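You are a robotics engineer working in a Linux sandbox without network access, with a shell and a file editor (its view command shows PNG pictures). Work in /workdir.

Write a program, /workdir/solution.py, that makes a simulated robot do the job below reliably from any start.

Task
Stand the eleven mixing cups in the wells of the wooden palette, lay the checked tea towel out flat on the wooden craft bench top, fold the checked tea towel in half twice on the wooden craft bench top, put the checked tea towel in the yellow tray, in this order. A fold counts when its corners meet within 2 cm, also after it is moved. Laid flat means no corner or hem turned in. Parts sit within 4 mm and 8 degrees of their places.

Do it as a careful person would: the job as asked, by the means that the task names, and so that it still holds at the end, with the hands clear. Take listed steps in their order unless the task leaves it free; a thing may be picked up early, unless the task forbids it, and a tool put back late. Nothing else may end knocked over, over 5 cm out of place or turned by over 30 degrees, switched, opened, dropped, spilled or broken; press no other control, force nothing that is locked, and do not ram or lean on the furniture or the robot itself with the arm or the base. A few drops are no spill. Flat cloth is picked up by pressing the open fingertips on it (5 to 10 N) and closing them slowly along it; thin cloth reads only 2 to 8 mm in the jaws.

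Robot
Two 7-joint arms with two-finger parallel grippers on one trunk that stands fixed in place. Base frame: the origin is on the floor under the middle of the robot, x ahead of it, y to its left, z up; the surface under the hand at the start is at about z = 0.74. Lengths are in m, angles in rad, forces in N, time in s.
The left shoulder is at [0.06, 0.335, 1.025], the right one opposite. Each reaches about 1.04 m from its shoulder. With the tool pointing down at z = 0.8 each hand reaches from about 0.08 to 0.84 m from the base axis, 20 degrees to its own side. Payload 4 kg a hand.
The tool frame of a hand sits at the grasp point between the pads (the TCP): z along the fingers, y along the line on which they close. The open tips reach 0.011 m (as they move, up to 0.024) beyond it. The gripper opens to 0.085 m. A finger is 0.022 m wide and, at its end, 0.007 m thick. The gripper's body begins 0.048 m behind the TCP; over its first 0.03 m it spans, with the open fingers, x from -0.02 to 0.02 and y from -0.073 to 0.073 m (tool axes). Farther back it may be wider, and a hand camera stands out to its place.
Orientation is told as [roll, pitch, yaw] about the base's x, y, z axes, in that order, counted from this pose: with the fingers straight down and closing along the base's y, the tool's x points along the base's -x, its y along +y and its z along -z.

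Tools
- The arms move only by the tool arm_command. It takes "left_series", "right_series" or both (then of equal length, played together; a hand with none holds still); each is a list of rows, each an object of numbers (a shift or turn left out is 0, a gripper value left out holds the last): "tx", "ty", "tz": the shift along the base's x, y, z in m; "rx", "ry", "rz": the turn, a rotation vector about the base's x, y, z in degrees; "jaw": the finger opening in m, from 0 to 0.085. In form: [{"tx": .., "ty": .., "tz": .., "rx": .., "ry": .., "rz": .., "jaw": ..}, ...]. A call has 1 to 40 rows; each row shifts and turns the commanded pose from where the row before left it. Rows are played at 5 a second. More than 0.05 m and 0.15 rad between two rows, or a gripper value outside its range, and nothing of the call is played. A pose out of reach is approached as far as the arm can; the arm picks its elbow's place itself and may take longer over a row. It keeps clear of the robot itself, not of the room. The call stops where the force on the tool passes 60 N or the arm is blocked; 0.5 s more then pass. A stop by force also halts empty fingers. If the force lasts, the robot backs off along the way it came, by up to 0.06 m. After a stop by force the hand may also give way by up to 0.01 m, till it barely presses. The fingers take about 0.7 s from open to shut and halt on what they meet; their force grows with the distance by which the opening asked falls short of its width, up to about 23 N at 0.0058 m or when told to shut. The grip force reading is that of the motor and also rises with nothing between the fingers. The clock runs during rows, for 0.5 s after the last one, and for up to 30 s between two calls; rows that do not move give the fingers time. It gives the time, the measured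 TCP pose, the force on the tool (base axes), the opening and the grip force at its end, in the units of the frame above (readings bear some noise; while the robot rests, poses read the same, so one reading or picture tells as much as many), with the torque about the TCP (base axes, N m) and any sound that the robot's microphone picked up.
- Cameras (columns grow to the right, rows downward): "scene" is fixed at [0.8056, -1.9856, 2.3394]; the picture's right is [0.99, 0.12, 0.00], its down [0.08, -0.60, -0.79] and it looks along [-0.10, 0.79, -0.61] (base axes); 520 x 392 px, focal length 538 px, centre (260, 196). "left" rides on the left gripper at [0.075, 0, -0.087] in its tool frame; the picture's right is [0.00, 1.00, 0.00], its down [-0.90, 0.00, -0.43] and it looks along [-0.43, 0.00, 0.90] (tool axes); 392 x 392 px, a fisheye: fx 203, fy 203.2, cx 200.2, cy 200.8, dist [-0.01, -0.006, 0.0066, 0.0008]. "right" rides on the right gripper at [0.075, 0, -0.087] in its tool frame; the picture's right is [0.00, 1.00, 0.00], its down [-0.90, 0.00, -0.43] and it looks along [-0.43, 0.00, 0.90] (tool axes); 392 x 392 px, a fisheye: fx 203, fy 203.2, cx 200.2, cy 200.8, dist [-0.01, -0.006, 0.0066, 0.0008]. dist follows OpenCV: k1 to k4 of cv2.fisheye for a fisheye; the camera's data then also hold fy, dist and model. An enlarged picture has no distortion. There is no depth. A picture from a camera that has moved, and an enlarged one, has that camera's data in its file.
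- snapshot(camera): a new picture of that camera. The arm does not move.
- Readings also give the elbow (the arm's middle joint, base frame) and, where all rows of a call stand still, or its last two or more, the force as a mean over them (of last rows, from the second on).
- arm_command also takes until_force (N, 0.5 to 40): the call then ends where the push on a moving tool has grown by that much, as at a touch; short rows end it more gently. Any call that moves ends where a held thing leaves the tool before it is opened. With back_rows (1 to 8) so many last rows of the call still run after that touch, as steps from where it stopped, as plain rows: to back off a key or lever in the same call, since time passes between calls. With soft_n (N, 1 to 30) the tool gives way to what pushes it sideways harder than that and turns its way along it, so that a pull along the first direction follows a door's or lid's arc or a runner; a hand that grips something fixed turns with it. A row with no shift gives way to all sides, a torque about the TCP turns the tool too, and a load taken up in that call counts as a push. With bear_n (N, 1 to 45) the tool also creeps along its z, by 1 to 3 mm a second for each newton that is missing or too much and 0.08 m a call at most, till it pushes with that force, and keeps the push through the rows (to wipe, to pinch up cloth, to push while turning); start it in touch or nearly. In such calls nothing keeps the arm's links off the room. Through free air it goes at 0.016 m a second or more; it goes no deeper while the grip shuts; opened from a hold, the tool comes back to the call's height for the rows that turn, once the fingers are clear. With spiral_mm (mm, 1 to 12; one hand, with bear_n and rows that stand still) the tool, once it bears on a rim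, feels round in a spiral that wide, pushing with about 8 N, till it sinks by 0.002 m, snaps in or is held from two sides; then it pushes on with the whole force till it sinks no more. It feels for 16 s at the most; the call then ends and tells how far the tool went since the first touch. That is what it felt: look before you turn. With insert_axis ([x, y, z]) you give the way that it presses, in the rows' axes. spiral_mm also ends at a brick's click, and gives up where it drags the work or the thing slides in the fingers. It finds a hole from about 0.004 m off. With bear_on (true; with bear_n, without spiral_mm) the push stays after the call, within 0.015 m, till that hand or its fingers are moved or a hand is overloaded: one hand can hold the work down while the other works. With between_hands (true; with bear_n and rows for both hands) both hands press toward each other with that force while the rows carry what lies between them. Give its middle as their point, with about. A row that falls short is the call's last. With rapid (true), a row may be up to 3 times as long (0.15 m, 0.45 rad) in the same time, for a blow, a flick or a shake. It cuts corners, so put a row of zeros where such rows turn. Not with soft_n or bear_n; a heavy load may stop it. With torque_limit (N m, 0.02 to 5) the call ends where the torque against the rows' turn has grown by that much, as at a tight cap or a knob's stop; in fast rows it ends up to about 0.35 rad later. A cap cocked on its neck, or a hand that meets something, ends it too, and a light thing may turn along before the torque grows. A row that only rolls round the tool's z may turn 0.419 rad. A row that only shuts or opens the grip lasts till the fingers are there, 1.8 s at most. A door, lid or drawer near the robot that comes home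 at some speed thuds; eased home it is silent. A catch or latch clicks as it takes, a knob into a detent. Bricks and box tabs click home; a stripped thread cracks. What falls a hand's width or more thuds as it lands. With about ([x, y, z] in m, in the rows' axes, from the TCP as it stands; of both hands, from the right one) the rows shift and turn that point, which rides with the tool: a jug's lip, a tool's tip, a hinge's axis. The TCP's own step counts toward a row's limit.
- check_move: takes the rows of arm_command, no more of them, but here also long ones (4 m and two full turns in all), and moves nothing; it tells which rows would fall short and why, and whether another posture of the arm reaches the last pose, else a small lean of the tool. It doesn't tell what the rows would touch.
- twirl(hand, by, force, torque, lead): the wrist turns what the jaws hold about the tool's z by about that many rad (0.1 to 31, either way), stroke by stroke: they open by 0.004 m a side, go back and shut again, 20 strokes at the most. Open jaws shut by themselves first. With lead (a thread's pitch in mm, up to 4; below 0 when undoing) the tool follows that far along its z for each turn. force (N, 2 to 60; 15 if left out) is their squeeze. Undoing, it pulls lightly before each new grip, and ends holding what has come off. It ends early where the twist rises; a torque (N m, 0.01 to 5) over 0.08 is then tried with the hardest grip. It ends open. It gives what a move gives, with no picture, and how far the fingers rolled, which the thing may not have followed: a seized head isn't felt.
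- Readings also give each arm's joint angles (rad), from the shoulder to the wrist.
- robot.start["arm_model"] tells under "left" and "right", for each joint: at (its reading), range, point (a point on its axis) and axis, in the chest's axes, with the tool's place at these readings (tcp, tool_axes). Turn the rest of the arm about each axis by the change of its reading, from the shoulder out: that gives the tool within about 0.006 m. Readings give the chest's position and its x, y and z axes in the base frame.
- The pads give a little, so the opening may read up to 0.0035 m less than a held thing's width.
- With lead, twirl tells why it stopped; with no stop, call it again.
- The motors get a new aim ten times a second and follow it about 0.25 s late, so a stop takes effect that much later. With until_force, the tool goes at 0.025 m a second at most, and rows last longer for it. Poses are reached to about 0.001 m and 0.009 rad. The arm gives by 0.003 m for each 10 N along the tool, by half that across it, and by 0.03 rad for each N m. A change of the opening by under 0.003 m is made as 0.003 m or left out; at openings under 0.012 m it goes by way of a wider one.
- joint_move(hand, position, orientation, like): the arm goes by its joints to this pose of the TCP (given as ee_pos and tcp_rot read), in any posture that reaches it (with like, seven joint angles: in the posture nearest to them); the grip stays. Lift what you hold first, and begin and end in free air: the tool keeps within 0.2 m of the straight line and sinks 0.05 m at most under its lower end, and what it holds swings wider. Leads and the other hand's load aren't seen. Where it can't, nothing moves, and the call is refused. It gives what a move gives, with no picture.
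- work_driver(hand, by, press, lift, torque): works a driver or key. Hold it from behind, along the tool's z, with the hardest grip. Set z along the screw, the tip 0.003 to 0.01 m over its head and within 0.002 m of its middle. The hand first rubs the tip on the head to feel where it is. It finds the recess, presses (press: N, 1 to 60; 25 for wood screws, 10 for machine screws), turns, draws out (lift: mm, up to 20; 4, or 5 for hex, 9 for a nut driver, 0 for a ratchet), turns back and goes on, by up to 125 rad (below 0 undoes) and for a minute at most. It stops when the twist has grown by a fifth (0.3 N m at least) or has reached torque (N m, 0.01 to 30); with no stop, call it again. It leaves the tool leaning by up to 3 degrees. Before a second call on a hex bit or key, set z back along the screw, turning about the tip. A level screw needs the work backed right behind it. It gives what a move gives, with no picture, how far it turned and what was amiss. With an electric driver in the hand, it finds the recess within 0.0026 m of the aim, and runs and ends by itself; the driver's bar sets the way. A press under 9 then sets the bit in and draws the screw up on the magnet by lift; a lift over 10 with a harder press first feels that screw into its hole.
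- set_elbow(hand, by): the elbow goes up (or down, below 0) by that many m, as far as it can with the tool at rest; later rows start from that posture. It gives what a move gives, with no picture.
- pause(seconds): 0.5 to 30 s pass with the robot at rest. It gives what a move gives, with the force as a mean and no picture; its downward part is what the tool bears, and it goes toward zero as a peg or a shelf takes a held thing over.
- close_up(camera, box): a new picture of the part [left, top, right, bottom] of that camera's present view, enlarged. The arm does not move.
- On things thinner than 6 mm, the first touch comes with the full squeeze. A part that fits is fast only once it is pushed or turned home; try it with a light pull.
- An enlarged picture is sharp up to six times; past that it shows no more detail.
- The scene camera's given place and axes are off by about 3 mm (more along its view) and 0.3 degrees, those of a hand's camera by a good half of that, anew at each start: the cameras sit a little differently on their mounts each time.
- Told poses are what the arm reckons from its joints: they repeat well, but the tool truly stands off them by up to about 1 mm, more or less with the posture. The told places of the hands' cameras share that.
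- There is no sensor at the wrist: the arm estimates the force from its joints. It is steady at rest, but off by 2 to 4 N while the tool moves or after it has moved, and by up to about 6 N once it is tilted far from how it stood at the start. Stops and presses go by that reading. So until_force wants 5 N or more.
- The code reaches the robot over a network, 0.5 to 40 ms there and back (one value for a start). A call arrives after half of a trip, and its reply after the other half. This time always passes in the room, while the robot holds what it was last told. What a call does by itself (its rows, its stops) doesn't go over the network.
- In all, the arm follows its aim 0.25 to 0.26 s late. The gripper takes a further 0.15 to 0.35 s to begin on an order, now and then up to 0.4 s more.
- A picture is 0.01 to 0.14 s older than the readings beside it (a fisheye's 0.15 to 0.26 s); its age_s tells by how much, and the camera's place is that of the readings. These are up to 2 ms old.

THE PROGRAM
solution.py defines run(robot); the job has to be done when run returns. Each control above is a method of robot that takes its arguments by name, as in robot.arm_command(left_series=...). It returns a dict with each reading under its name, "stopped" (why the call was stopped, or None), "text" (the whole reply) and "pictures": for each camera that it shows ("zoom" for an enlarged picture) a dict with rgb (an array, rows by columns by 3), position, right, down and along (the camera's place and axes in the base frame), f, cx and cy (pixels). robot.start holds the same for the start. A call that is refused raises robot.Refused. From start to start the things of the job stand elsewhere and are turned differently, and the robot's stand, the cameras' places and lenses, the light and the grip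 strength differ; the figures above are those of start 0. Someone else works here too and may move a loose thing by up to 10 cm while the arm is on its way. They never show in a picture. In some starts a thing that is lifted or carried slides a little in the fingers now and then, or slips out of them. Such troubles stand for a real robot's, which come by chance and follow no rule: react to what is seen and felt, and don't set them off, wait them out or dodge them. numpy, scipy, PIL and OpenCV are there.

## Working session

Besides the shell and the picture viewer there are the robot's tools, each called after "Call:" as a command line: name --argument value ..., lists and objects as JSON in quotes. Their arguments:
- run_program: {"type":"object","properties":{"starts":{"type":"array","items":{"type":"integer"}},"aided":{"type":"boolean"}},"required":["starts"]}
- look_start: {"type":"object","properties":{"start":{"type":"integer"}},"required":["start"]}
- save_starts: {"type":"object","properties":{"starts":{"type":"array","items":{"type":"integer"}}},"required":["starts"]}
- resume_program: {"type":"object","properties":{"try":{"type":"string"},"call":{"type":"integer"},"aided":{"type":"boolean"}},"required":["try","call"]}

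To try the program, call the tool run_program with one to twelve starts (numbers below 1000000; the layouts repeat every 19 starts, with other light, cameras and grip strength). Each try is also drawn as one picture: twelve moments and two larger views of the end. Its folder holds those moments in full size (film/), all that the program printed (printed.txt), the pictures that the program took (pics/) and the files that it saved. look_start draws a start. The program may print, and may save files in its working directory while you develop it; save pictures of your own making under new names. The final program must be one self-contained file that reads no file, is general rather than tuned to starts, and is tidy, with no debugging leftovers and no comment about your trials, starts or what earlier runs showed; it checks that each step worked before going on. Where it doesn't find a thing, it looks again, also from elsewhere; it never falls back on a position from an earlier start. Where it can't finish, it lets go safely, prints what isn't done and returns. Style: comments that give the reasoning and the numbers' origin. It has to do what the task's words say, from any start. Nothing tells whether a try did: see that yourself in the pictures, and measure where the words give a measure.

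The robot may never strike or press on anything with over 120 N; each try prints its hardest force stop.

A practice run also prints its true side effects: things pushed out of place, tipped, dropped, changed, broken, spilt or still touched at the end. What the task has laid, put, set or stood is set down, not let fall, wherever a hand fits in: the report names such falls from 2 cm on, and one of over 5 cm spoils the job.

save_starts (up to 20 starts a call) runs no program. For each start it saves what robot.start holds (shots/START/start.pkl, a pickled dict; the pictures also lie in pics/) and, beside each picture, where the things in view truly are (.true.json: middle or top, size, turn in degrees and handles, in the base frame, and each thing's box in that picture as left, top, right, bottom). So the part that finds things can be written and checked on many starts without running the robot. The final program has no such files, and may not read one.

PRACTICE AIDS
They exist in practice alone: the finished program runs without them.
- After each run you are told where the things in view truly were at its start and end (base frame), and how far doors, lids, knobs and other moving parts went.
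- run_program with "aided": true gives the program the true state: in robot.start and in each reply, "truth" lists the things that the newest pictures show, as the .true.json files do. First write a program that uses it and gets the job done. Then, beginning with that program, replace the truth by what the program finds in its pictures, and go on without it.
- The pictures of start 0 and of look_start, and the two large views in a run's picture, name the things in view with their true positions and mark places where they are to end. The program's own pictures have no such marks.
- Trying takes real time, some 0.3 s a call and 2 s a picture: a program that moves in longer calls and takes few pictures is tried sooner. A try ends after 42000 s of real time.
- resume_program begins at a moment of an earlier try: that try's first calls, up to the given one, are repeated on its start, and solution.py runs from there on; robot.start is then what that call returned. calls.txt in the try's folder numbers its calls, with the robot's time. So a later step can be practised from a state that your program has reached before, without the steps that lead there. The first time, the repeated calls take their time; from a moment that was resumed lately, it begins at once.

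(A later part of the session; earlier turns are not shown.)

```bash
cd /workdir && cat src/p8*
```

```text
# ----------------------------------------------------------------------------------------
# Spreading and folding
# ----------------------------------------------------------------------------------------

SMOOTHING = 0.07  # rolls out a hem that is tucked under by half of that
FOLD_DRAG = 0.10  # how much further the hands go than the hanging halves are long
PACKET_SIZE = (TOWEL_LENGTH / 2, TOWEL_WIDTH / 2)
FLAT_MISFIT = 0.18  # at a corner; one with its very tip turned in has 0.28 or more
TALL_TIP = 0.005  # by parallax, which shows two thirds of a tip's height
CORNER_GAP = 0.019  # the 2 cm allowed, less what the measure falls short
TIME_LIMIT = 3000   # s; the job takes about 750 s, and folding afresh 400 s more


def lies_flat(view, misfit):
    """Whether all of the towel shows, each corner has its pattern and each hem its full length."""
    if not view.is_open:
        return False
    points = np.array([corner.point for corner in view.outer_corners])
    sides = np.sort(np.linalg.norm(np.roll(points, -1, axis=0) - points, axis=1))
    short = np.max(np.repeat([TOWEL_WIDTH, TOWEL_LENGTH], 2) - sides)
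    log('sides', view.share, sides, [round(corner.misfit, 2) for corner in view.outer_corners])  # DEV
    return short < misfit / 20 and max(corner.misfit for corner in view.outer_corners) < misfit


def first_in_reach(hands, options):
    """The first set of grips that the hands can take."""
    return next(filter(hands.can_pinch, options), None)


def hem_grips(hem):
    """The ways to take a hem's ends with the arms uncrossed. For a hem that runs away from the
    robot, the arm on its side of the lane has the most room at the near end."""
    chord, middle = hem.ends[0].point - hem.ends[1].point, hem.ends[0].point + hem.ends[1].point
    order = 1 if chord[1] - 0.3 * np.sign(middle[1]) * chord[0] > 0 else -1
    # A short stretch ends before the corner, so that its second end needs no inset.
    insets = CORNER_INSET, np.clip(hem.length - CORNER_INSET - LEAST_SPAN, 0, CORNER_INSET)
    for step in (order, -order):
        grips = [Grip.on_corner(*hold) for hold in zip(HANDS, hem.ends[::step], insets[::step])]
        apart = grips[0].point - grips[1].point
        if apart[1] > -0.3 * hem.length and np.linalg.norm(apart) > LEAST_SPAN - 0.005:
            yield grips


def way_to_lay(grips):
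    """The way that leaves the same side of the towel up, so that the held hem falls forward."""
    left, right = grips
    return 1 if cross(left.point - right.point, left.inward + right.inward) > 0 else -1


def lay_by_hem(hands, hem, grips, over_edge=False):
    """Hung by one hem, the towel falls open, and it is then drawn on to the bench. All of it
    comes to lie flat but for the hem in the hands."""
    left, right = grips
    way = 1 if over_edge else way_to_lay(grips)
    span = max(np.linalg.norm(left.point - right.point) - 0.004, LEAST_SPAN)
    # Where the hands hold only a part of the hem, the rest needs room beyond its second end.
    rest_side = np.sign((hem.ends[1].point - hem.ends[0].point) @ (left.point - right.point))
    hands.track = hands.lane.place(TOWEL_WIDTH)[1] - rest_side * hem.flat * (TOWEL_LENGTH - hem.length) / 3
    log('== by hem', round(span,3), way, [(g.opening, g.flap) for g in grips])  # DEV
    hands.pinch(grips)
    if left.flap and right.flap:
        hands.hang(way, span)
    else:  # a crumpled end may hide any length of hem
        span = hands.stretch(way)
    depth = TOWEL_WIDTH if span > TOWEL_WIDTH - 0.02 else TOWEL_LENGTH
    if over_edge:
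        hands.draw_over_edge(span, depth)
    beyond = depth / 2 + SMOOTHING - max(left.flap, right.flap)
    hands.lay(way, span, depth, hands.lane.place(depth)[0] + way * beyond)


def lay_afresh(hands, view, misses=0, side=0):
    """Lay the towel by its best hem within reach, or after a miss by the next best; returns
    whether there is one. To open a corner it goes over the bench's edge, if possible with the
    same side up (1) or the other (-1)."""
    options = [(hem, grips) for hem in view.hems[misses % 3:] for grips in hem_grips(hem)]
    if side:
        options.sort(key=lambda option: (not view.is_whole(option[0]), way_to_lay(option[1]) != side))
    for hem, grips in options:
        if hands.can_pinch(grips):
            lay_by_hem(hands, hem, grips, side and view.is_whole(hem))
            return True
    return False


def smooth(hands, view, flat):
    """Slide a nearly flat towel by the hem that lies best, so that the opposite one trails and
    rolls out; unlike a pinch, this leaves no crease. Returns whether it could be done."""
    if view.share < 0.62:
        return False
    for hem in view.hems:
        if not hem.flat or abs(hem.ends[0].hems[0][1]) < 0.9:
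            continue
        breadth, depth = (TOWEL_LENGTH, TOWEL_WIDTH)[::1 if hem.length > 6.2 * CHECK else -1]
        along, across = hem.ends[0].hems
        square = np.array([[0, np.sign(along[1])], [np.sign(across[0]), 0]])
        goal = hands.lane.place(depth) - np.array([breadth, depth]) / 2 @ square
        if hem.length < breadth - 0.01:  # it must be laid again, which is easiest where it is
            goal[1] = hem.ends[0].point[1]
        pull = (hem.ends[0].point - goal) @ square[1]
        if flat and pull < 0:
            continue
        if not flat:
            goal -= max(SMOOTHING - 0.01 - pull, 0) * square[1]
        along = unit(hem.ends[1].point - hem.ends[0].point)
        turn = np.transpose([along, unit(across - across @ along * along)]) @ square
        grips = first_in_reach(hands, (
            [replace(grip, travel=goal + (grip.point - hem.ends[0].point) @ turn - grip.point)
             for grip in grips] for grips in hem_grips(hem)))
        if grips and goal[0] > hands.lane.edge_x:
            log('== smooth', round(hem.length/CHECK,1), goal - hem.ends[0].point)  # DEV
            shifts = np.array([grip.travel for grip in grips])
            hands.slide(grips, shifts / 2 - 0.025 * square[0], shifts)
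            return True
    return False


def take_heap(hands, view, misses):
    """By the tip that most likely is a corner, or after a miss by the next best."""
    def merit(tip):
        jut = tip.point - view.centre
        trailed = 0 if untouched else -jut @ hands.drawn
        return 0.3 * tip.real - 0.15 * tip.misfit + np.linalg.norm(jut) + trailed

    log('== unravel', misses)  # DEV
    # The heap as it was found hides its corners up to 6 cm in from its tips. A narrow pinch
    # takes only the top layer, so that the rest can fall open, but it may miss.
    untouched = hands.drawn is None
    opening = PLEAT_OPENING + 0.015 * (misses % 2)
    options = [[Grip.on_tip(hand, tip, unit(view.centre - tip.point), 0.09 if untouched else 0.05, opening)]
               for tip in sorted(view.corners, key=merit, reverse=True)
               for hand in (HANDS if tip.point[1] > view.centre[1] else HANDS[::-1])]
    grips = first_in_reach(hands, options[misses % 6 // 2 * 2:] + options)
    if not grips:
        raise Trouble("no tip of the towel is within reach")
    hands.rest(OTHER[grips[0].hand])
    hands.pinch(grips)


def unravel(hands):
    """Make the towel in one hand show a hem. Its lowest point is a corner, and stretched
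    between the hand and that corner it drops two more corners, with their hems. If it hangs
    too short for two hands, it is put down, to be taken by that corner next."""
    (first,) = hands.held
    start, end = hands.trail(first)
    try:
        tips = hands.look((start + end) / 2, 0.33).corners
    except OutOfSight:
        tips = []
    tips.sort(key=lambda tip: tip.point @ unit(end - start) - 0.05 * tip.real)
    options = [Grip.on_tip(OTHER[first], tip, tip.inward, 0.055 - 0.01 * tip.real) for tip in tips[:2]]
    grips = first_in_reach(hands, ([grip] for grip in options if np.linalg.norm(
        at_height(grip.point, BENCH_Z) - hands.tip(first)) > LEAST_SPAN))
    if grips:
        hands.pinch(grips)
        hands.track = hands.lane.middle[1]
        hands.lay(1, hands.stretch(1), TOWEL_WIDTH, hands.lane.middle[0] + 0.13)
    else:
        log('== short', len(tips))  # DEV
        hands.rest(OTHER[first])
        hands.put_down(first)


def recover(hands):
    """After a failed step, free the hands. Returns whether the towel had to be put down."""
    for hand in sorted(hands.held, key=hands.arms.opening):
        if hands.arms.opening(hand) < 0.0005 or len(hands.held) == 2 or hands.tip(hand)[2] < BENCH_Z + 0.05:
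            hands.let_go([hand])
    hanging = list(hands.held)
    for hand in hanging:
        hands.rest(OTHER[hand])
        hands.put_down(hand)
    for hand in filter(hands.arms.is_flipped, HANDS):
        log('FLIPPED', hand)  # DEV
        hands.arms.go_home(hand)
    return bool(hanging)


def spread(hands):
    """Get the towel flat and into its place, and return the view of it."""
    misses = slides = mendings = 0
    pressed = False
    while hands.arms.time < TIME_LIMIT and misses < 12:
        try:
            if recover(hands):
                misses = 0
            view = hands.look()
            raised = [corner for corner in view.corners
                      if corner.real and view.shortfall(corner.point) > 0.0047]
            if view.is_open and raised and not pressed:
                pressed = True
                for corner in raised:
                    hands.press_tip(corner)
                continue
            # The very tip of a corner may keep a crease that no laying takes out.
            flat = lies_flat(view, FLAT_MISFIT + np.interp(mendings, [0, 5, 8], [0, 0.07, 0.2]))
            if flat:
                depth = sum(view.box.size) - view.box.leftward[1]
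                if np.linalg.norm(view.centre - hands.lane.place(depth)) < 0.03 or slides > 2:
                    return view
            else: dev_budget()  # DEV
            slides += 1
            if (flat or slides <= 1 + view.is_open) and smooth(hands, view, flat):
                continue
            slides, pressed = 0, False
            # A picture does not tell to which side a tip is turned in, so the sides take turns.
            if not lay_afresh(hands, view, misses, view.is_open * (-1) ** mendings):
                take_heap(hands, view, misses)
                unravel(hands)
            misses, mendings = 0, mendings + view.is_open
        except Trouble as trouble:
            report(trouble)
            misses += 1
    raise Trouble("the towel does not lie flat")


def strip_place(lane):
    """Where the middle of the first fold belongs: clear of the bench's edge and the board, and
    no further to the right than the left hand can bring the corners in the second fold."""
    return np.array([max(lane.edge_x + 0.035, 0.385), max(lane.right_y + 0.033 + TOWEL_WIDTH / 2, -0.04)])


def harmless_orders(hands, view, ends):
    """The orders in which the left and right hand may take the ends of the first fold. A tip
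    that stands up gets tucked in if its half goes below, so the tallest is to go on top."""
    heights = hands.tip_heights(view)
    sides = np.sign([cross(corner.point - ends[1], ends[0] - ends[1]) for corner in view.outer_corners])
    below = {order: heights[sides != order].max() for order in (1, -1)}
    log('  below', below)  # DEV
    return [ends[::order] for order in below if below[order] < max(TALL_TIP, below[-order] + 0.001)]


def fold_once(hands, sheet, particular):
    """Lift the towel by its short centre line, so that its halves hang against each other, and
    lay them down together towards the robot. No hem is touched, and the pinched ridge becomes
    the fold. Returns the strip's top layer, or None if the towel must first lie otherwise."""
    ends = np.array([sheet.find((TOWEL_LENGTH / 2, across)) for across in (0.04, TOWEL_WIDTH - 0.04)])
    way, hanging = direction(180), TOWEL_LENGTH / 2 - 0.4 * PLEAT_OPENING
    end = strip_place(hands.lane) - 0.017 * way  # the ridge tips forwards by that much
    start = end - (hanging + FOLD_DRAG) * way
    # It is turned square right before the robot, where both arms have reach to spare.
    lifting = [((end[0] + 0.12, 0.0), hanging + 0.035, 0, share) for share in np.linspace(0, 1, 5)]
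    lifting.append((start, hanging + 0.035, 10))
    # The way sets out shallow, so that the hems are brushed backwards as they touch and do not buckle.
    laying = [(start + 0.02 * way, hanging + 0.006, 10), (start + 0.08 * way, hanging - 0.025, 10),
              (end - 0.05 * way, 0.03), (end - 0.03 * way, 0.018), (end, 0.018)]
    # Twisted jaws shift the halves along the fold. That makes up for the shear of the weave, and
    # in advance for half of what the inner layer gains in the second fold.
    twist = np.degrees(np.arcsin(np.clip((INNER_GAIN / 2 - 0.9 * sheet.shear) / PLEAT_OPENING, -0.4, 0.4)))
    log('== fold 1', round(sheet.view.box.angle), 'shear', round(1000 * sheet.shear, 1), 'twist', round(twist)); log_towel('flat')  # DEV
    orders = harmless_orders(hands, sheet.view, ends) if particular else [ends, ends[::-1]]
    ridge = hands.plan_ridge(orders, PLEAT_OPENING, way, lifting + laying, twist)
    if not ridge:
        return None
    hands.pinch(ridge.grips)
    hands.carry(ridge, lifting)
    hands.carry(ridge, laying)
    hands.leave(ridge)
    # The far half lies on top. Counted from its other end, a hem's pattern is reversed.
    senses = [np.sign(direction(bearing(axis) + ridge.turn) @ (-1, 1)) for axis in sheet.axes]
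    return replace(sheet, stripes=sheet.stripes * senses, size=sheet.size / (2, 1))


def slanted(point, height, heading, lean, towards, opening=0.0):
    """The pose whose fingers lean towards a bearing, with the tip of the one on the left of the
    heading at a point, and its lowest edge at a height over the bench."""
    axes = tool_axes(tool_pose(np.zeros(3), heading, lean, towards))
    edge = np.abs(axes[2, :2]) @ (FINGER_WIDTH / 2, FINGER_THICKNESS)
    tip = (0.0, -opening / 2, tip_length(opening))
    return tool_pose(at_height(point, BENCH_Z + height + edge), heading, lean, towards, tip)


class PageTurn:
    """The second fold. A pinch from above would shift the two layers against each other, so the
    hands take the strip's left edge by its faces and turn it over like a page."""

    def __init__(self, hands, view):
        self.hands, self.arms = hands, hands.arms
        self.near_left, self.far_left = view.square_corner(-1, 1), view.square_corner(1, 1)
        self.grips = {"left": self.far_left + (-0.026, -0.034), "right": self.near_left + (0.028, -0.024)}
        # The grips' mirror images, less what the cloth gains as it falls out of the jaws.
        self.goals = {"left": view.square_corner(1, -1) + (-0.029, 0.045),
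                      "right": view.square_corner(-1, -1) + (0.017, 0.030)}
        # The roll of the right hand gives 8 mm of slack; with any more span the edge is taut.
        taut = self.goals["left"][0] - (self.grips["left"] - self.grips["right"])[0] - 0.005
        self.goals["right"][0] = max(self.goals["right"][0], taut)
        log('== fold 2', self.near_left, self.far_left, view.square_corner(-1, -1), view.square_corner(1, -1))  # DEV

    def raised(self, height):
        """The right hand's pose with the near left corner off the bench."""
        return slanted(self.grips["right"] - (0.008, 0), height, 90, 35, 0)

    def take_loop(self):
        """The first fold is a loop 1 cm high, so that one slanting finger gets under it."""
        arms, opening = self.arms, 0.03

        def wedge(back, width, height=0.0005):
            lower_tip = self.grips["right"] - (back + width * direction(35)[0], 0)
            return slanted(lower_tip, height, 90, 35, 0, width)

        waiting = slanted(self.near_left + (0.12, 0.06), 0.07, 20, 40, -90, 0.06)
        arms.move({"left": waiting, "right": wedge(0.016, opening, 0.06)},
                  jaw={"left": 0.06, "right": opening}, rapid=True)
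        arms.raise_elbow("left", 0.025)  # the slanting hand brings it further out than any other step
        arms.move({"right": [wedge(0.016, opening), wedge(0, opening)]}, step=0.008)
        for width in (0.6 * opening, 0.2 * opening):  # the lower finger stays on the bench
            with suppress(Slipped):  # a loop that gives way in the jaws may be told as lost
                arms.move({"right": wedge(0, width + 0.0024)}, jaw=width)
        arms.set_jaws(["right"], 0, 0)
        arms.move({"right": self.raised(0.041)}, step=0.012)
        log('  loop', arms.opening('right')); hand_shot(arms, 'left', 'lift', (100, 130, 340, 370))  # DEV
        self.hands.check_hold(0.0013, ["right"])

    def take_corners(self):
        """Only right below the other hand is the edge off the bench. There the left hand puts a
        finger in, and with that finger's low side ahead it ploughs along to the far corners."""
        arms, grip = self.arms, self.grips["left"]
        inside = self.near_left + (0.025, -0.034)
        entry = [slanted(inside + shift, height, 42, 45, -95, 0.06) for shift, height in (
            ((0.03, 0.074), 0.03), ((0.004, 0.046), 0.002), ((0.0, 0.0), 0.002))]
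        arms.move({"left": entry[:2]}, step=0.02)
        arms.move({"left": entry[2]}, step=0.01)
        hand_shot(arms, 'left', 'in', (90, 130, 330, 370)); log('  in', arms.force('left'), arms.force('right'))  # DEV
        first = inside + 0.055 * unit(grip - inside)
        arms.move({"left": slanted(first, 0.002, 15, 50, -90, 0.045), "right": self.raised(0.024)},
                  jaw={"left": [0.055, 0.05, 0.045]}, step=0.008)
        arms.move({"left": [slanted(grip - (back, 0), 0.002, heading, 50, -90, 0.03)
                            for back, heading in ((0.034, 10), (0.0, 0))]},
                  jaw=[0.04, 0.035, 0.03], step=0.008)
        hand_shot(arms, 'left', 'end', (90, 130, 330, 370))  # DEV
        widths = np.linspace(0.03, 0, 5)
        with suppress(Slipped):
            arms.move({"left": [slanted(grip, 0.002, 0, 50, -90, width) for width in widths]}, jaw=widths[1:])
        arms.set_jaws(["left"], 0)
        hand_shot(arms, 'left', 'shut', (90, 130, 330, 370)); log('  corners', [arms.opening(h) for h in HANDS]); log_towel()  # DEV
        self.hands.check_hold(0.0013, HANDS)

    def turn_over(self):
        """The arc stays well under the page's width, or it would pull the lower half along. The
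        right hand rolls round with the fold, and the left one ends as far over as it reaches."""
        def on_arc(hand, share):
            return self.grips[hand] + share * (self.goals[hand] - self.grips[hand])

        paths = {hand: [] for hand in HANDS}
        for share, height, left_lean, right_lean, right_heading in (
                (0.12, 0.045, 42, 25, 55), (0.5, 0.10, 20, 5, 0), (0.85, 0.055, 3, 5, -63), (1, 0.011, -5, 5, -90)):
            poses = [slanted(on_arc("left", share), height, 0, left_lean + more, -90) for more in range(0, 25, 5)]
            paths["left"].append(next((pose for pose in poses if in_reach("left", pose)), poses[-1]))
            paths["right"].append(slanted(on_arc("right", share), height + 0.005, right_heading, right_lean, 0))
        self.arms.move(paths, step=0.016)
        hand_shot(self.arms, 'left', 'over', (60, 80, 340, 360)); log('  over', [self.arms.opening(h) for h in HANDS], [self.arms.force(h) for h in HANDS]); log_towel()  # DEV

    def leave(self):
        """Each hand is drawn off outwards, which lays down the cloth that stood in its jaws."""
        arms = self.arms
        arms.set_jaws(HANDS, 0.016)
        left = arms.aim["left"] + (0, 0, 0, 0, -6, 0)  # it leans, being at the end of its reach
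        arms.move({"left": [shifted(left, y=-0.028, z=0.012), shifted(left, y=-0.033, z=0.1)],
                   "right": [shifted(arms.aim["right"], x=-0.035, z=0.012),
                             shifted(arms.aim["right"], x=-0.04, z=0.1)]}, step=0.012)
        arms.shift(["left"], y=0.15, z=0.1)
        self.hands.rest("left")

    def back_out(self):
        """After a miss, each hand draws its fingers out the way they point, the left one first."""
        arms = self.arms
        for hand in HANDS:
            back = shifted(arms.aim[hand], *-0.06 * tool_axes(arms.aim[hand])[:, 2])
            arms.move({hand: [shifted(arms.aim[hand], z=0.006)] * 4 + [back]},
                      jaw=max(arms.opening(hand), 0.016), step=0.01)
            arms.shift([hand], y=0.1 * (hand == "left"), z=0.06)
        self.hands.rest("left")


def fold_again(hands, strip):
    """Check the first fold and make the second. Returns the packet's top layer."""
    middle = strip_place(hands.lane) + (TOWEL_LENGTH / 4, 0)
    for _ in range(3):
        strip = strip.seen_in(hands.look(middle, 0.33, CLOTH_Z + LAYER))
        if not strip.fills_its_size() or strip.least_gap() > CORNER_GAP:
            raise Trouble("the corners of the first fold do not meet")
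        if np.linalg.norm(strip.view.centre - middle) > 0.03 or abs(strip.axes[1, 0]) > 0.14:
            raise Trouble("the once folded towel is out of its place")
        turn = PageTurn(hands, strip.view)
        try:
            turn.take_loop()
            turn.take_corners()
            turn.turn_over()
        except Trouble as trouble:
            report(trouble)
            turn.back_out()
            continue
        turn.leave()
        # The corner that is now on top is the one diagonally opposite to the strip's.
        packet = replace(strip, stripes=-strip.stripes, size=strip.size / (1, 2))
        return packet.seen_in(hands.look(middle - (0, TOWEL_WIDTH / 4), 0.3, CLOTH_Z + 3 * LAYER))
    raise Trouble("the hands do not get hold of the folded edge")


def put_in_tray(hands, view):
    """Take the folded towel by its last fold and draw it low over the rim of the tray, which
    stands next to it: if it hung, its inner layers could slide out. That fold is a loop 2 cm
    high, and tilted fingers get under it and over it, where a pinch would shift the layers."""
    way, extent = view.box.leftward
    edge, tilt, opening = view.box.centre + extent / 2 * way, 35, 0.03
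    log('== carry')  # DEV
    cosine, sine = direction(tilt)

    def wedge(depth, width, height=0.0):
        """The station with the upper fingertips this far in from the edge, the lower ones on the bench."""
        return edge - (depth - width / 2 * cosine) * way, height + (FINGER_THICKNESS + width / 2) * sine, tilt

    depth = 0.03
    taking = [wedge(0.012, opening, 0.06), wedge(0.012, opening),
              *(wedge(depth, share * opening) for share in (1.0, 0.65, 0.3))]
    end = hands.lane.tray.centre + (PACKET_SIZE[1] / 2 - 0.02) * way
    # Upright hands slacken the upper layers, which then ride on the lowest one.
    drawing = [(taking[-1][0], 0.016, 0), (edge, 0.05, 0), (end - 0.08 * way, 0.05, -5),
               (end - 0.02 * way, 0.03, -15), (end, 0.019, -15)]
    ends = edge + (PACKET_SIZE[0] / 2 - 0.033) * np.outer([1, -1], direction(bearing(way) - 90))
    ridge = hands.plan_ridge([ends, ends[::-1]], opening, way, taking + drawing)
    if not ridge:
        raise Trouble("the two hands find no room at the folded towel")
    try:
        hands.clamp(ridge, taking)
        hands.carry(ridge, drawing[:3]); hand_shot(hands.arms, 'left', 'over', (70, 100, 330, 360)); drawing = drawing[3:]  # DEV
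        hands.carry(ridge, drawing)
    finally:
        hands.leave(ridge)
```

```bash
cd /workdir && cat src/p6* src/p9*
```

```text
# ----------------------------------------------------------------------------------------
# Seeing the towel
#
# It measures 8 x 6 checks. A pink stripe runs along two sides of every check, and stripes
# are red where they cross. So one corner has a stripe along both its hems, the opposite
# one along neither, and the other two along one hem each.
# ----------------------------------------------------------------------------------------

CHECK, STRIPE = 0.0488, 0.0145
TOWEL_LENGTH, TOWEL_WIDTH = 8 * CHECK, 6 * CHECK
TOWEL_DIAGONAL = np.hypot(TOWEL_LENGTH, TOWEL_WIDTH)
LAYER = 0.002
CLOTH_Z = BENCH_Z + LAYER
# The pattern's misfit is 0.06 to 0.13 at a flat corner and up to 0.2 at a wavy one. Where a
# fold only looks like a corner, it is 0.22 or more.
REAL_MISFIT = 0.21
INNER_GAIN = 0.01  # in the second fold the outer layer goes that much further round


def stripe_at(distance):
    """1 on a stripe and 0 off it, at this distance from a striped hem; blurred like a picture."""
    off_middle = np.abs(wrap(distance - STRIPE / 2, period=CHECK))
    return np.clip(0.5 + (STRIPE / 2 - off_middle) / 0.004, 0.0, 1.0)


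@dataclass
class Corner:
    """A point that juts out of the towel's outline."""
    point: np.ndarray
    hems: np.ndarray  # unit vectors along its two sides
    stripes: tuple    # for each, 1 if it sets out across a stripe, and -1 if across white
    misfit: float     # how unlike a real, flat corner it looks

    @property
    def real(self):
        return self.misfit < REAL_MISFIT

    @property
    def inward(self):
        return unit(self.hems.sum(axis=0))

    def facing(self, point):
        """The same corner, with that hem first which leads towards a point."""
        order = 1 if (self.hems[0] - self.hems[1]) @ (point - self.point) > 0 else -1
        return Corner(self.point, self.hems[::order], self.stripes[::order], self.misfit)


@dataclass
class Hem:
    """A stretch of hem by which the towel can be lifted."""
    ends: tuple  # as corners that face each other; the first one is real
    length: float

    @property
    def flat(self):
        return self.ends[1].real


class TowelView(TopView):
    """A top view with the towel picked out."""

    def __init__(self, pictures, low, high, edge_x, z=CLOTH_Z):
        super().__init__(pictures, low, high, z, 0.001)
        usable = self.seen & (self.xy[..., 0] > edge_x)
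        usable &= self.brightness > np.median(self.brightness[usable]) - 0.95  # no grippers
        # Wood is no more red than yellow; the squares are by 0.8, or by 0.5 when blurred.
        squares = opened(usable & (self.redness - self.yellowness > 0.35), 2)
        if self.area(squares) < STRIPE ** 2:
            raise OutOfSight("the towel is not in sight")
        # The cloth next to the red squares shows what its colours are in this light.
        beside = usable & (cv2.dilate(squares.astype(np.uint8), disc(12)) > 0)
        beside &= ~squares
        cloth_level = np.percentile(self.yellowness[beside], 35)
        paleness = np.clip((cloth_level + 0.145 - self.yellowness) / 0.12, 0.0, 1.0)
        pale = usable & (paleness > 0.5)
        pale &= self.redness > np.percentile(self.redness[beside & pale], 15) - 0.17  # not green
        pale = opened(pale | squares, 2)
        self.cloth = ndimage.binary_fill_holes(largest_part(closed(pale, 2), squares))
        self.bare = usable & (paleness < 0.5)
        self.cover = cv2.GaussianBlur(np.float32(~self.bare | self.cloth), (0, 0), 1.5)
        # 0 for white, 1 for pink and 2 for red: the number of stripes at each place.
        white = np.percentile(self.redness[self.cloth], 25)
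        self.stripes = np.interp(self.redness - white, [0.0, 0.165, 0.8], [0, 1, 2])
        self.edge = self.outline(self.cloth)
        self.centre = self.xy[self.cloth].mean(axis=0)
        self.cut_off = self.sample(ndimage.distance_transform_edt(self.seen), self.edge) < 6

    @cached_property
    def corners(self):
        """The sharp points of the outline, those most like a real corner first."""
        edge = ndimage.gaussian_filter1d(self.edge, 2.0, axis=0, mode="wrap")
        ahead, behind = np.roll(edge, -18, axis=0) - edge, np.roll(edge, 18, axis=0) - edge
        angles = np.degrees(np.arctan2(cross(ahead.T, behind.T), (ahead * behind).sum(axis=1)))
        angles %= 360
        sharpest = angles == ndimage.minimum_filter1d(angles, 25, mode="wrap")
        sharpest &= ~self.cut_off
        found = [self.match_corner(edge[i], bearing(ahead[i]), bearing(ahead[i]) + angles[i])
                 for i in np.flatnonzero(sharpest & (angles < max(135, angles.min() + 15)))]
        if not found:
            raise OutOfSight("no tip of the towel shows")
        return sorted(found, key=lambda corner: corner.misfit)

    def shortfall(self, point):
        """How near the outline comes to a point."""
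        return np.linalg.norm(self.edge - point, axis=1).min()

    def tip_height(self, corner, other):
        """How high a corner's tip stands, by its parallax between this view and another."""
        reaches, slants = [], []
        for view in self, other:
            offsets = view.edge - corner.point
            offsets = offsets[np.linalg.norm(offsets, axis=1) < 0.03]
            if len(offsets) < 3:
                raise OutOfSight("a corner of the towel does not show")
            reaches.append(np.sort(offsets @ -corner.inward)[-3:].mean())
            slants.append((view.eye[:2] - corner.point) @ corner.inward / (view.eye[2] - view.z))
        return np.diff(reaches).item() / np.diff(slants).item()

    def match_pattern(self, guess, u, v, depth, phase=0.0):
        """Fit a patch of the pattern, and any bare bench beside it, near a guess. Its points
        lie u and v along the guess's hems, and `depth` inside the cloth's edge."""
        on_cloth, by_hem = depth > 0.002, (depth < 0.01) & (u + v < 0.045) & (depth.min() < 0)
        cover = np.clip(0.5 + depth[by_hem] / 0.004, 0.0, 1.0)
        pattern = stripe_at(guess.stripes[0] * (u + phase)) + stripe_at(guess.stripes[1] * v)

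        def placed(fit):
            hems = direction([bearing(hem) for hem in guess.hems] + fit[2:4]).T
            return guess.point + fit[:2], hems

        def misfits(fit):
            point, hems = placed(fit)
            xy = point + (np.stack([u, v], axis=1) * (1 + fit[4:])) @ hems
            return np.concatenate([
                (self.sample(self.stripes, xy) - pattern)[on_cloth] / np.sqrt(on_cloth.sum()),
                (self.sample(self.cover, xy[by_hem]) - cover) / np.sqrt(2 * by_hem.sum() + 1),
                # Cloth shears and wrinkles a little, but hardly stretches.
                [0.4 * hems[0] @ hems[1], *fit[4:]]])

        best = least_squares(misfits, np.zeros(6), x_scale=[0.002, 0.002, 4, 4, 0.05, 0.05],
                             max_nfev=20, ftol=1e-3)
        return Corner(*placed(best.x), guess.stripes, float(np.linalg.norm(best.fun)))

    def match_corner(self, point, first, second):
        """The kind of corner that best fits a point of the outline whose sides run at these
        bearings."""
        u, v = np.mgrid[-0.009:0.075:0.003, -0.009:0.075:0.003]
        u, v = u[u + v < 0.105], v[u + v < 0.105]
        square = direction((first + second) / 2 + np.array([-45, 45])).T
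        corner = min((self.match_pattern(Corner(point, square, stripes, 0), u, v, np.minimum(u, v))
                      for stripes in itertools.product((1, -1), repeat=2)),
                     key=lambda match: match.misfit)
        # The pattern fits a corner whose very tip is turned in, but the outline stops short.
        corner.misfit += 15 * max(self.shortfall(corner.point) - 0.005, 0)
        if not corner.real:
            corner.point, corner.hems = point, direction([first, second]).T
        return corner

    def follow_hem(self, corner):
        """Follow a real corner's first hem, half a check at a time, as far as the pattern fits,
        and yield the stretches that end beside the bare bench. If nothing lies across the hem,
        the one to the crumpled tip at its other end comes last."""
        u, v = (grid.ravel() for grid in np.mgrid[-0.058:-0.003:0.003, 0.003:0.058:0.003])
        length, stride = 1.5 * CHECK, CHECK / 2
        end = replace(corner, point=corner.point + length * corner.hems[0])
        while length < TOWEL_LENGTH - stride / 2:
            guess = replace(end, point=end.point + stride * end.hems[0])
            match = self.match_pattern(guess, u, v, v, length + stride)
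            if match.misfit > 0.3 or np.linalg.norm(match.point - guess.point) > 0.008:
                break
            end, length = match, length + stride
            beside, within = [[-0.005, -0.01], [-0.03, -0.01]], [[-0.006, 0.006]]
            if end.real and self.is_bare(end.point + beside @ end.hems) \
                    and not self.is_bare(end.point + within @ end.hems):
                yield Hem((corner, replace(end, hems=end.hems * [[-1], [1]])), length)
        for tip in self.corners:
            chord = tip.point - corner.point
            distance = np.linalg.norm(chord)
            if not tip.real and length < distance < TOWEL_LENGTH + 0.02 \
                    and chord @ corner.hems[0] > distance * np.cos(np.radians(14)):
                beside = np.linspace(corner.point, tip.point, 10) - 0.02 * corner.hems[1]
                if length > 0.6 * distance or self.is_bare(beside):
                    yield Hem((corner, tip), distance)

    @cached_property
    def box(self):
        return Rectangle.around(self.edge)

    def square_corner(self, *signs):
        """Where two sides meet if the towel lies square to the base; the signs of x and y tell
        which corner. The sides are taken 3 cm from it, because its tip may be round."""
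        inner = max(self.box.corners, key=lambda corner: corner @ signs) - 0.03 * np.array(signs)
        offsets = (self.edge - inner) * signs
        bands = [self.edge[(offsets[:, axis] > 0) & (np.abs(offsets[:, 1 - axis]) < 0.012), axis]
                 for axis in (0, 1)]
        if min(map(len, bands)) < 10:
            raise OutOfSight("a corner of the towel does not show")
        return np.array([np.median(band) for band in bands])

    @cached_property
    def outer_corners(self):
        """The corners nearest to those of the box: near right, far right, far left, near left."""
        points = sorted(self.box.corners, key=lambda point: bearing(point - self.box.centre))
        return [min(self.corners, key=lambda corner, point=point: np.linalg.norm(corner.point - point))
                for point in points]

    @property
    def share(self):
        """How much of the towel's area it covers."""
        return self.area(self.cloth) / (TOWEL_LENGTH * TOWEL_WIDTH)

    @property
    def is_open(self):
        """Whether no more than a small corner can be turned in."""
        return bool(self.share > 0.967)

    def is_bare(self, points):
        return self.sample(self.cover, points).mean() < 0.25

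    def is_whole(self, hem):
        end = hem.ends[1]
        return hem.flat and self.is_bare(end.point + [[-0.01, 0.01], [-0.01, 0.03]] @ end.hems)

    @cached_property
    def hems(self):
        """The best first: a whole hem, else the longest; a crumpled end counts against it."""
        def merit(hem):
            quality = 1 + 2 * self.is_whole(hem) - sum(end.misfit for end in hem.ends)
            return hem.length + CHECK * hem.flat * quality

        found = [hem for corner in self.corners if corner.real for along in corner.hems
                 for hem in self.follow_hem(corner.facing(corner.point + along))]
        return sorted(found, key=merit, reverse=True)


@dataclass
class TopLayer:
    """The uppermost layer of the flat or folded towel. A place on it is counted from one of its
    corners, along the long hem and along the short one."""
    view: TowelView
    axes: np.ndarray
    stripes: np.ndarray  # as those of a corner
    size: np.ndarray

    @classmethod
    def of_flat(cls, view):
        corner = min(view.outer_corners, key=lambda corner: corner.misfit)
        axes = view.box.axes * np.sign(view.box.axes @ (view.centre - corner.point))[:, None]
        stripes = corner.facing(corner.point + axes[0]).stripes
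        return cls(view, axes, np.array(stripes), np.array([TOWEL_LENGTH, TOWEL_WIDTH]))

    def seen_in(self, view):
        """The same layer in a new view, with its corner at the far right."""
        left = view.box.leftward[0]
        return replace(self, view=view, axes=np.array([direction(bearing(left) + 90), left]))

    def find(self, place):
        """Where a place lies, by the phase of the stripes in the check around it. The outline
        alone would be misled by wrinkles, and by lower layers that stick out."""
        view = self.view
        guess = view.centre + (place - self.size / 2) @ self.axes
        local = (view.xy[view.cloth] - guess) @ self.axes.T
        weights = view.stripes[view.cloth] * (np.abs(local).max(axis=1) < CHECK / 2)
        wave = weights @ np.exp(2j * np.pi * (local + place - self.stripes * STRIPE / 2) / CHECK)
        return guess + np.angle(wave) / (2 * np.pi) * CHECK @ self.axes

    @cached_property
    def frame(self):
        """The affine map that best takes places to points: its two axes, and its origin."""
        places = np.array(list(itertools.product(
            *(np.linspace(0.04, side - 0.04, round(side / CHECK)) for side in self.size))))
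        return np.linalg.lstsq(at_height(places, 1), [self.find(place) for place in places], rcond=None)[0]

    @property
    def shear(self):
        """How far the weave is pulled out of square. Folded about a short line of the pattern,
        the towel's lower half ends that much to the left of the upper one, as seen from the fold."""
        along, across, _ = self.frame
        return -TOWEL_LENGTH * along @ across * np.sign(cross(along, across))

    def outline(self):
        """That of all layers, as places on this one."""
        return (self.view.edge - self.frame[2]) @ np.linalg.inv(self.frame[:2])

    def least_gap(self):
        """How near the four corners of the once folded towel can come in the second fold. A
        lower layer that lies askew or is longer shows in the outline."""
        u, v = self.outline().T
        by_hem = (u > 0.005) & (u < 0.04)
        sides = [np.median(v[by_hem & (side * (v - TOWEL_WIDTH / 2) > 0)]) for side in (-1, 1)]
        skew = sum(sides) - TOWEL_WIDTH
        longer = max(-np.median(u[(np.abs(v - across) < 0.02) & (u < 0.1)])
                     for across in (0.035, TOWEL_WIDTH - 0.035))
        log('  strip longer', round(longer * 1000, 1), 'skew', round(skew * 1000, 1))  # DEV
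        return np.hypot(longer, max(abs(skew), abs(skew - INNER_GAIN)))

    def corner_gap(self):
        """How far apart the four corners of the twice folded towel lie. The longer layers show
        in the outline. The lowest one may be shorter and hidden, but its corner is the mirror
        image of the top one in the second fold."""
        outline = self.outline()
        u, v = outline.T
        # A corner ends 1 to 2 mm short of where its hems would meet.
        top, longest = 0.0015 + np.array([(0, 0), (u[v < 0.04].min(), v[u < 0.04].min())])
        jutting = outline[np.argmin(outline @ direction([22, 45, 68]), axis=0)]
        on_fold = (v > 0.75 * self.size[1]) & (u > 0.015) & (u < 0.15)
        slope, width = np.polyfit(u[on_fold], v[on_fold], 1)
        mirrored = slope * TOWEL_WIDTH, 2 * width - TOWEL_WIDTH + 0.007  # the loop takes that up
        lowest = np.clip(mirrored, longest, (max(u.max() - self.size[0], longest[0]), np.inf))
        points = np.vstack([at_height(top, 3 * LAYER), at_height(jutting, 1.5 * LAYER), at_height(lowest, 0)])
        log('  layers', (points[:, :2] * 1000).round().tolist())  # DEV
        return np.linalg.norm(points[:, None] - points, axis=-1).max()

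    def fills_its_size(self):
        """Layers that miss each other by 2 cm make the towel 1 cm larger if they lie in line,
        and widen the box around it if they lie askew."""
        view = self.view
        sides = np.sqrt(12 * np.linalg.eigvalsh(np.cov(view.xy[view.cloth].T)))  # of a rectangle
        body, box = sides - sorted(self.size), np.sort(view.box.size) - sorted(self.size)
        dev_gap(view, body, box)  # DEV
        return np.abs(body).max() < 0.009 and box.max() < 0.017
# ----------------------------------------------------------------------------------------
# The job
# ----------------------------------------------------------------------------------------

STEPS = STAND, SPREAD, FOLD, PUT_AWAY = ("stand the cups in the wells", "lay the towel out flat",
                                         "fold the towel twice", "put the towel in the tray")


class TowelJob:
    """The tray is slid aside to make room for the flat towel, and put back afterwards."""

    def __init__(self, eyes, board, edge_x, done):
        self.eyes, self.done = eyes, done
        eyes.arms.move({"right": resting_pose("right", 90)}, rapid=True)
        tray, _ = find_tray(eyes)
        self.lane = Lane(edge_x, board.corners[:, 1].max(), tray)
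        self.hands = ClothHands(eyes, self.lane)
        self.tray_home = tray
        # The hands need 0.08 m beside the flat towel; at first the whole lane may be only 0.26 m wide.
        left_y = self.lane.place(TOWEL_WIDTH)[1] + TOWEL_LENGTH / 2 + 0.08
        spare = max(left_y + TRAY_SIZE[1] / 2 - tray.centre[1], 0)
        self.tray_aside = Rectangle(tray.centre + [0, spare], 0.0, TRAY_SIZE)

    def may_start_afresh(self):
        return self.eyes.arms.time < TIME_LIMIT - 500

    def move_tray(self, goal):
        recover(self.hands)
        self.hands.rest("right")
        tray, _ = find_tray(self.eyes, self.lane.tray.centre)
        self.lane.tray = slide_tray(self.eyes, tray, goal)

    def check_folds(self, packet):
        """A fold that is amiss cannot be mended. Only if there is no time to spread the towel
        afresh is it put away as it is."""
        self.done.discard(FOLD)
        log('RESULT est', round(1000 * packet.corner_gap(), 1))  # DEV
        if packet.fills_its_size() and packet.corner_gap() < CORNER_GAP:
            self.done.add(FOLD)
        elif self.may_start_afresh():
            raise Trouble("the corners of the folded towel do not meet")

    def check_in_tray(self, packet):
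        tray = self.lane.tray
        packet = packet.seen_in(self.hands.look(tray.centre, 0.3, TRAY_FLOOR_Z + 4 * LAYER))
        log('in tray by', tray.outside(packet.view.edge).max())  # DEV
        self.check_folds(packet)
        if tray.outside(packet.view.edge).max() > 0:
            raise Trouble("the towel is not all in the tray")

    def put_away(self, packet):
        view = packet.view
        for _ in range(3):
            beside = [view.box.centre[0], view.edge[:, 1].max() + 0.09 + TRAY_SIZE[1] / 2]
            self.move_tray(Rectangle(np.array(beside), 0.0, TRAY_SIZE))
            view = self.hands.look(view.centre, 0.3, CLOTH_Z + 3 * LAYER)
            self.check_folds(packet.seen_in(view))
            try:
                put_in_tray(self.hands, view)
                break
            except Slipped as trouble:
                report(trouble)
                view = self.hands.look(view.centre, 0.3, CLOTH_Z + 3 * LAYER)
        self.check_in_tray(packet)
        self.move_tray(self.tray_home)
        self.check_in_tray(packet)
        self.done.add(PUT_AWAY)

    def spread_and_fold_once(self):
        """If the hands cannot fold the towel well as it lies, it is laid again by its best hem.
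        That is a long one, and then either half can go on top."""
        for particular in (True, True, False):
            self.done.discard(SPREAD)
            view = spread(self.hands)
            log('FLAT')  # DEV
            if lies_flat(view, FLAT_MISFIT + 0.07):
                self.done.add(SPREAD)
            strip = fold_once(self.hands, TopLayer.of_flat(view), particular)
            if strip:
                return strip
            log('== NO PLAN')  # DEV
            lay_afresh(self.hands, view)
        raise Trouble("the two hands find no room on the flat towel")

    def attempt(self):
        self.done.discard(FOLD)
        self.move_tray(self.tray_aside)
        packet = fold_again(self.hands, self.spread_and_fold_once())
        self.check_folds(packet)
        self.put_away(packet)

    def do(self):
        for _ in range(10):
            try:
                self.attempt()
                return
            except Trouble as trouble:
                if not self.may_start_afresh():
                    print(f"Leaving the towel, because {trouble}.")
                    break
                report(trouble)
        self.done.discard(FOLD)
        self.move_tray(self.tray_home)


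def withdraw(arms):
    """Set down whatever a hand may still hold, let go and clear the bench."""
    for hand in HANDS:
        try:
            if arms.opening(hand) > 0.0005 and arms.readings[f"{hand}_gripper_force"] > 5:
                height = arms.aim[hand][2] - BENCH_Z - tip_length(0.0)
                arms.shift([hand], z=0.01 - height, until_force=8)
                arms.set_jaws([hand], arms.opening(hand) + 0.012)
            arms.shift([hand], z=max(BENCH_Z + 0.2 - arms.aim[hand][2], 0.0))
        except Trouble as trouble:
            print(f"The {hand} hand stays where it is, because {trouble}.")


def run(robot):
    eyes = Eyes(Arms(robot))
    done = set()
    try:
        for hand in reversed(HANDS):
            eyes.arms.go_home(hand)
            eyes.balance(hand)
        eyes.arms.move({"left": resting_pose("left")}, rapid=True)
        cups = CupJob(eyes)
        cups.do()
        dev_cups_result(eyes, cups)  # DEV
        done.add(STAND)
        towel = TowelJob(eyes, cups.board, cups.edge_x, done)
        DEV['towel'] = towel  # DEV
        towel.do()
        towel.hands.rest("left")
        done.discard(STAND)
        cups.do()  # the swinging towel may have brushed one
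        dev_cups_result(eyes, cups)  # DEV
        done.add(STAND)
    except Trouble as trouble:
        print(f"Stopping, because {trouble}.")
        log('STOP', trouble)  # DEV
        withdraw(eyes.arms)
    for step in STEPS:
        print(f"{'Done' if step in done else 'NOT done'}: {step}.")
```

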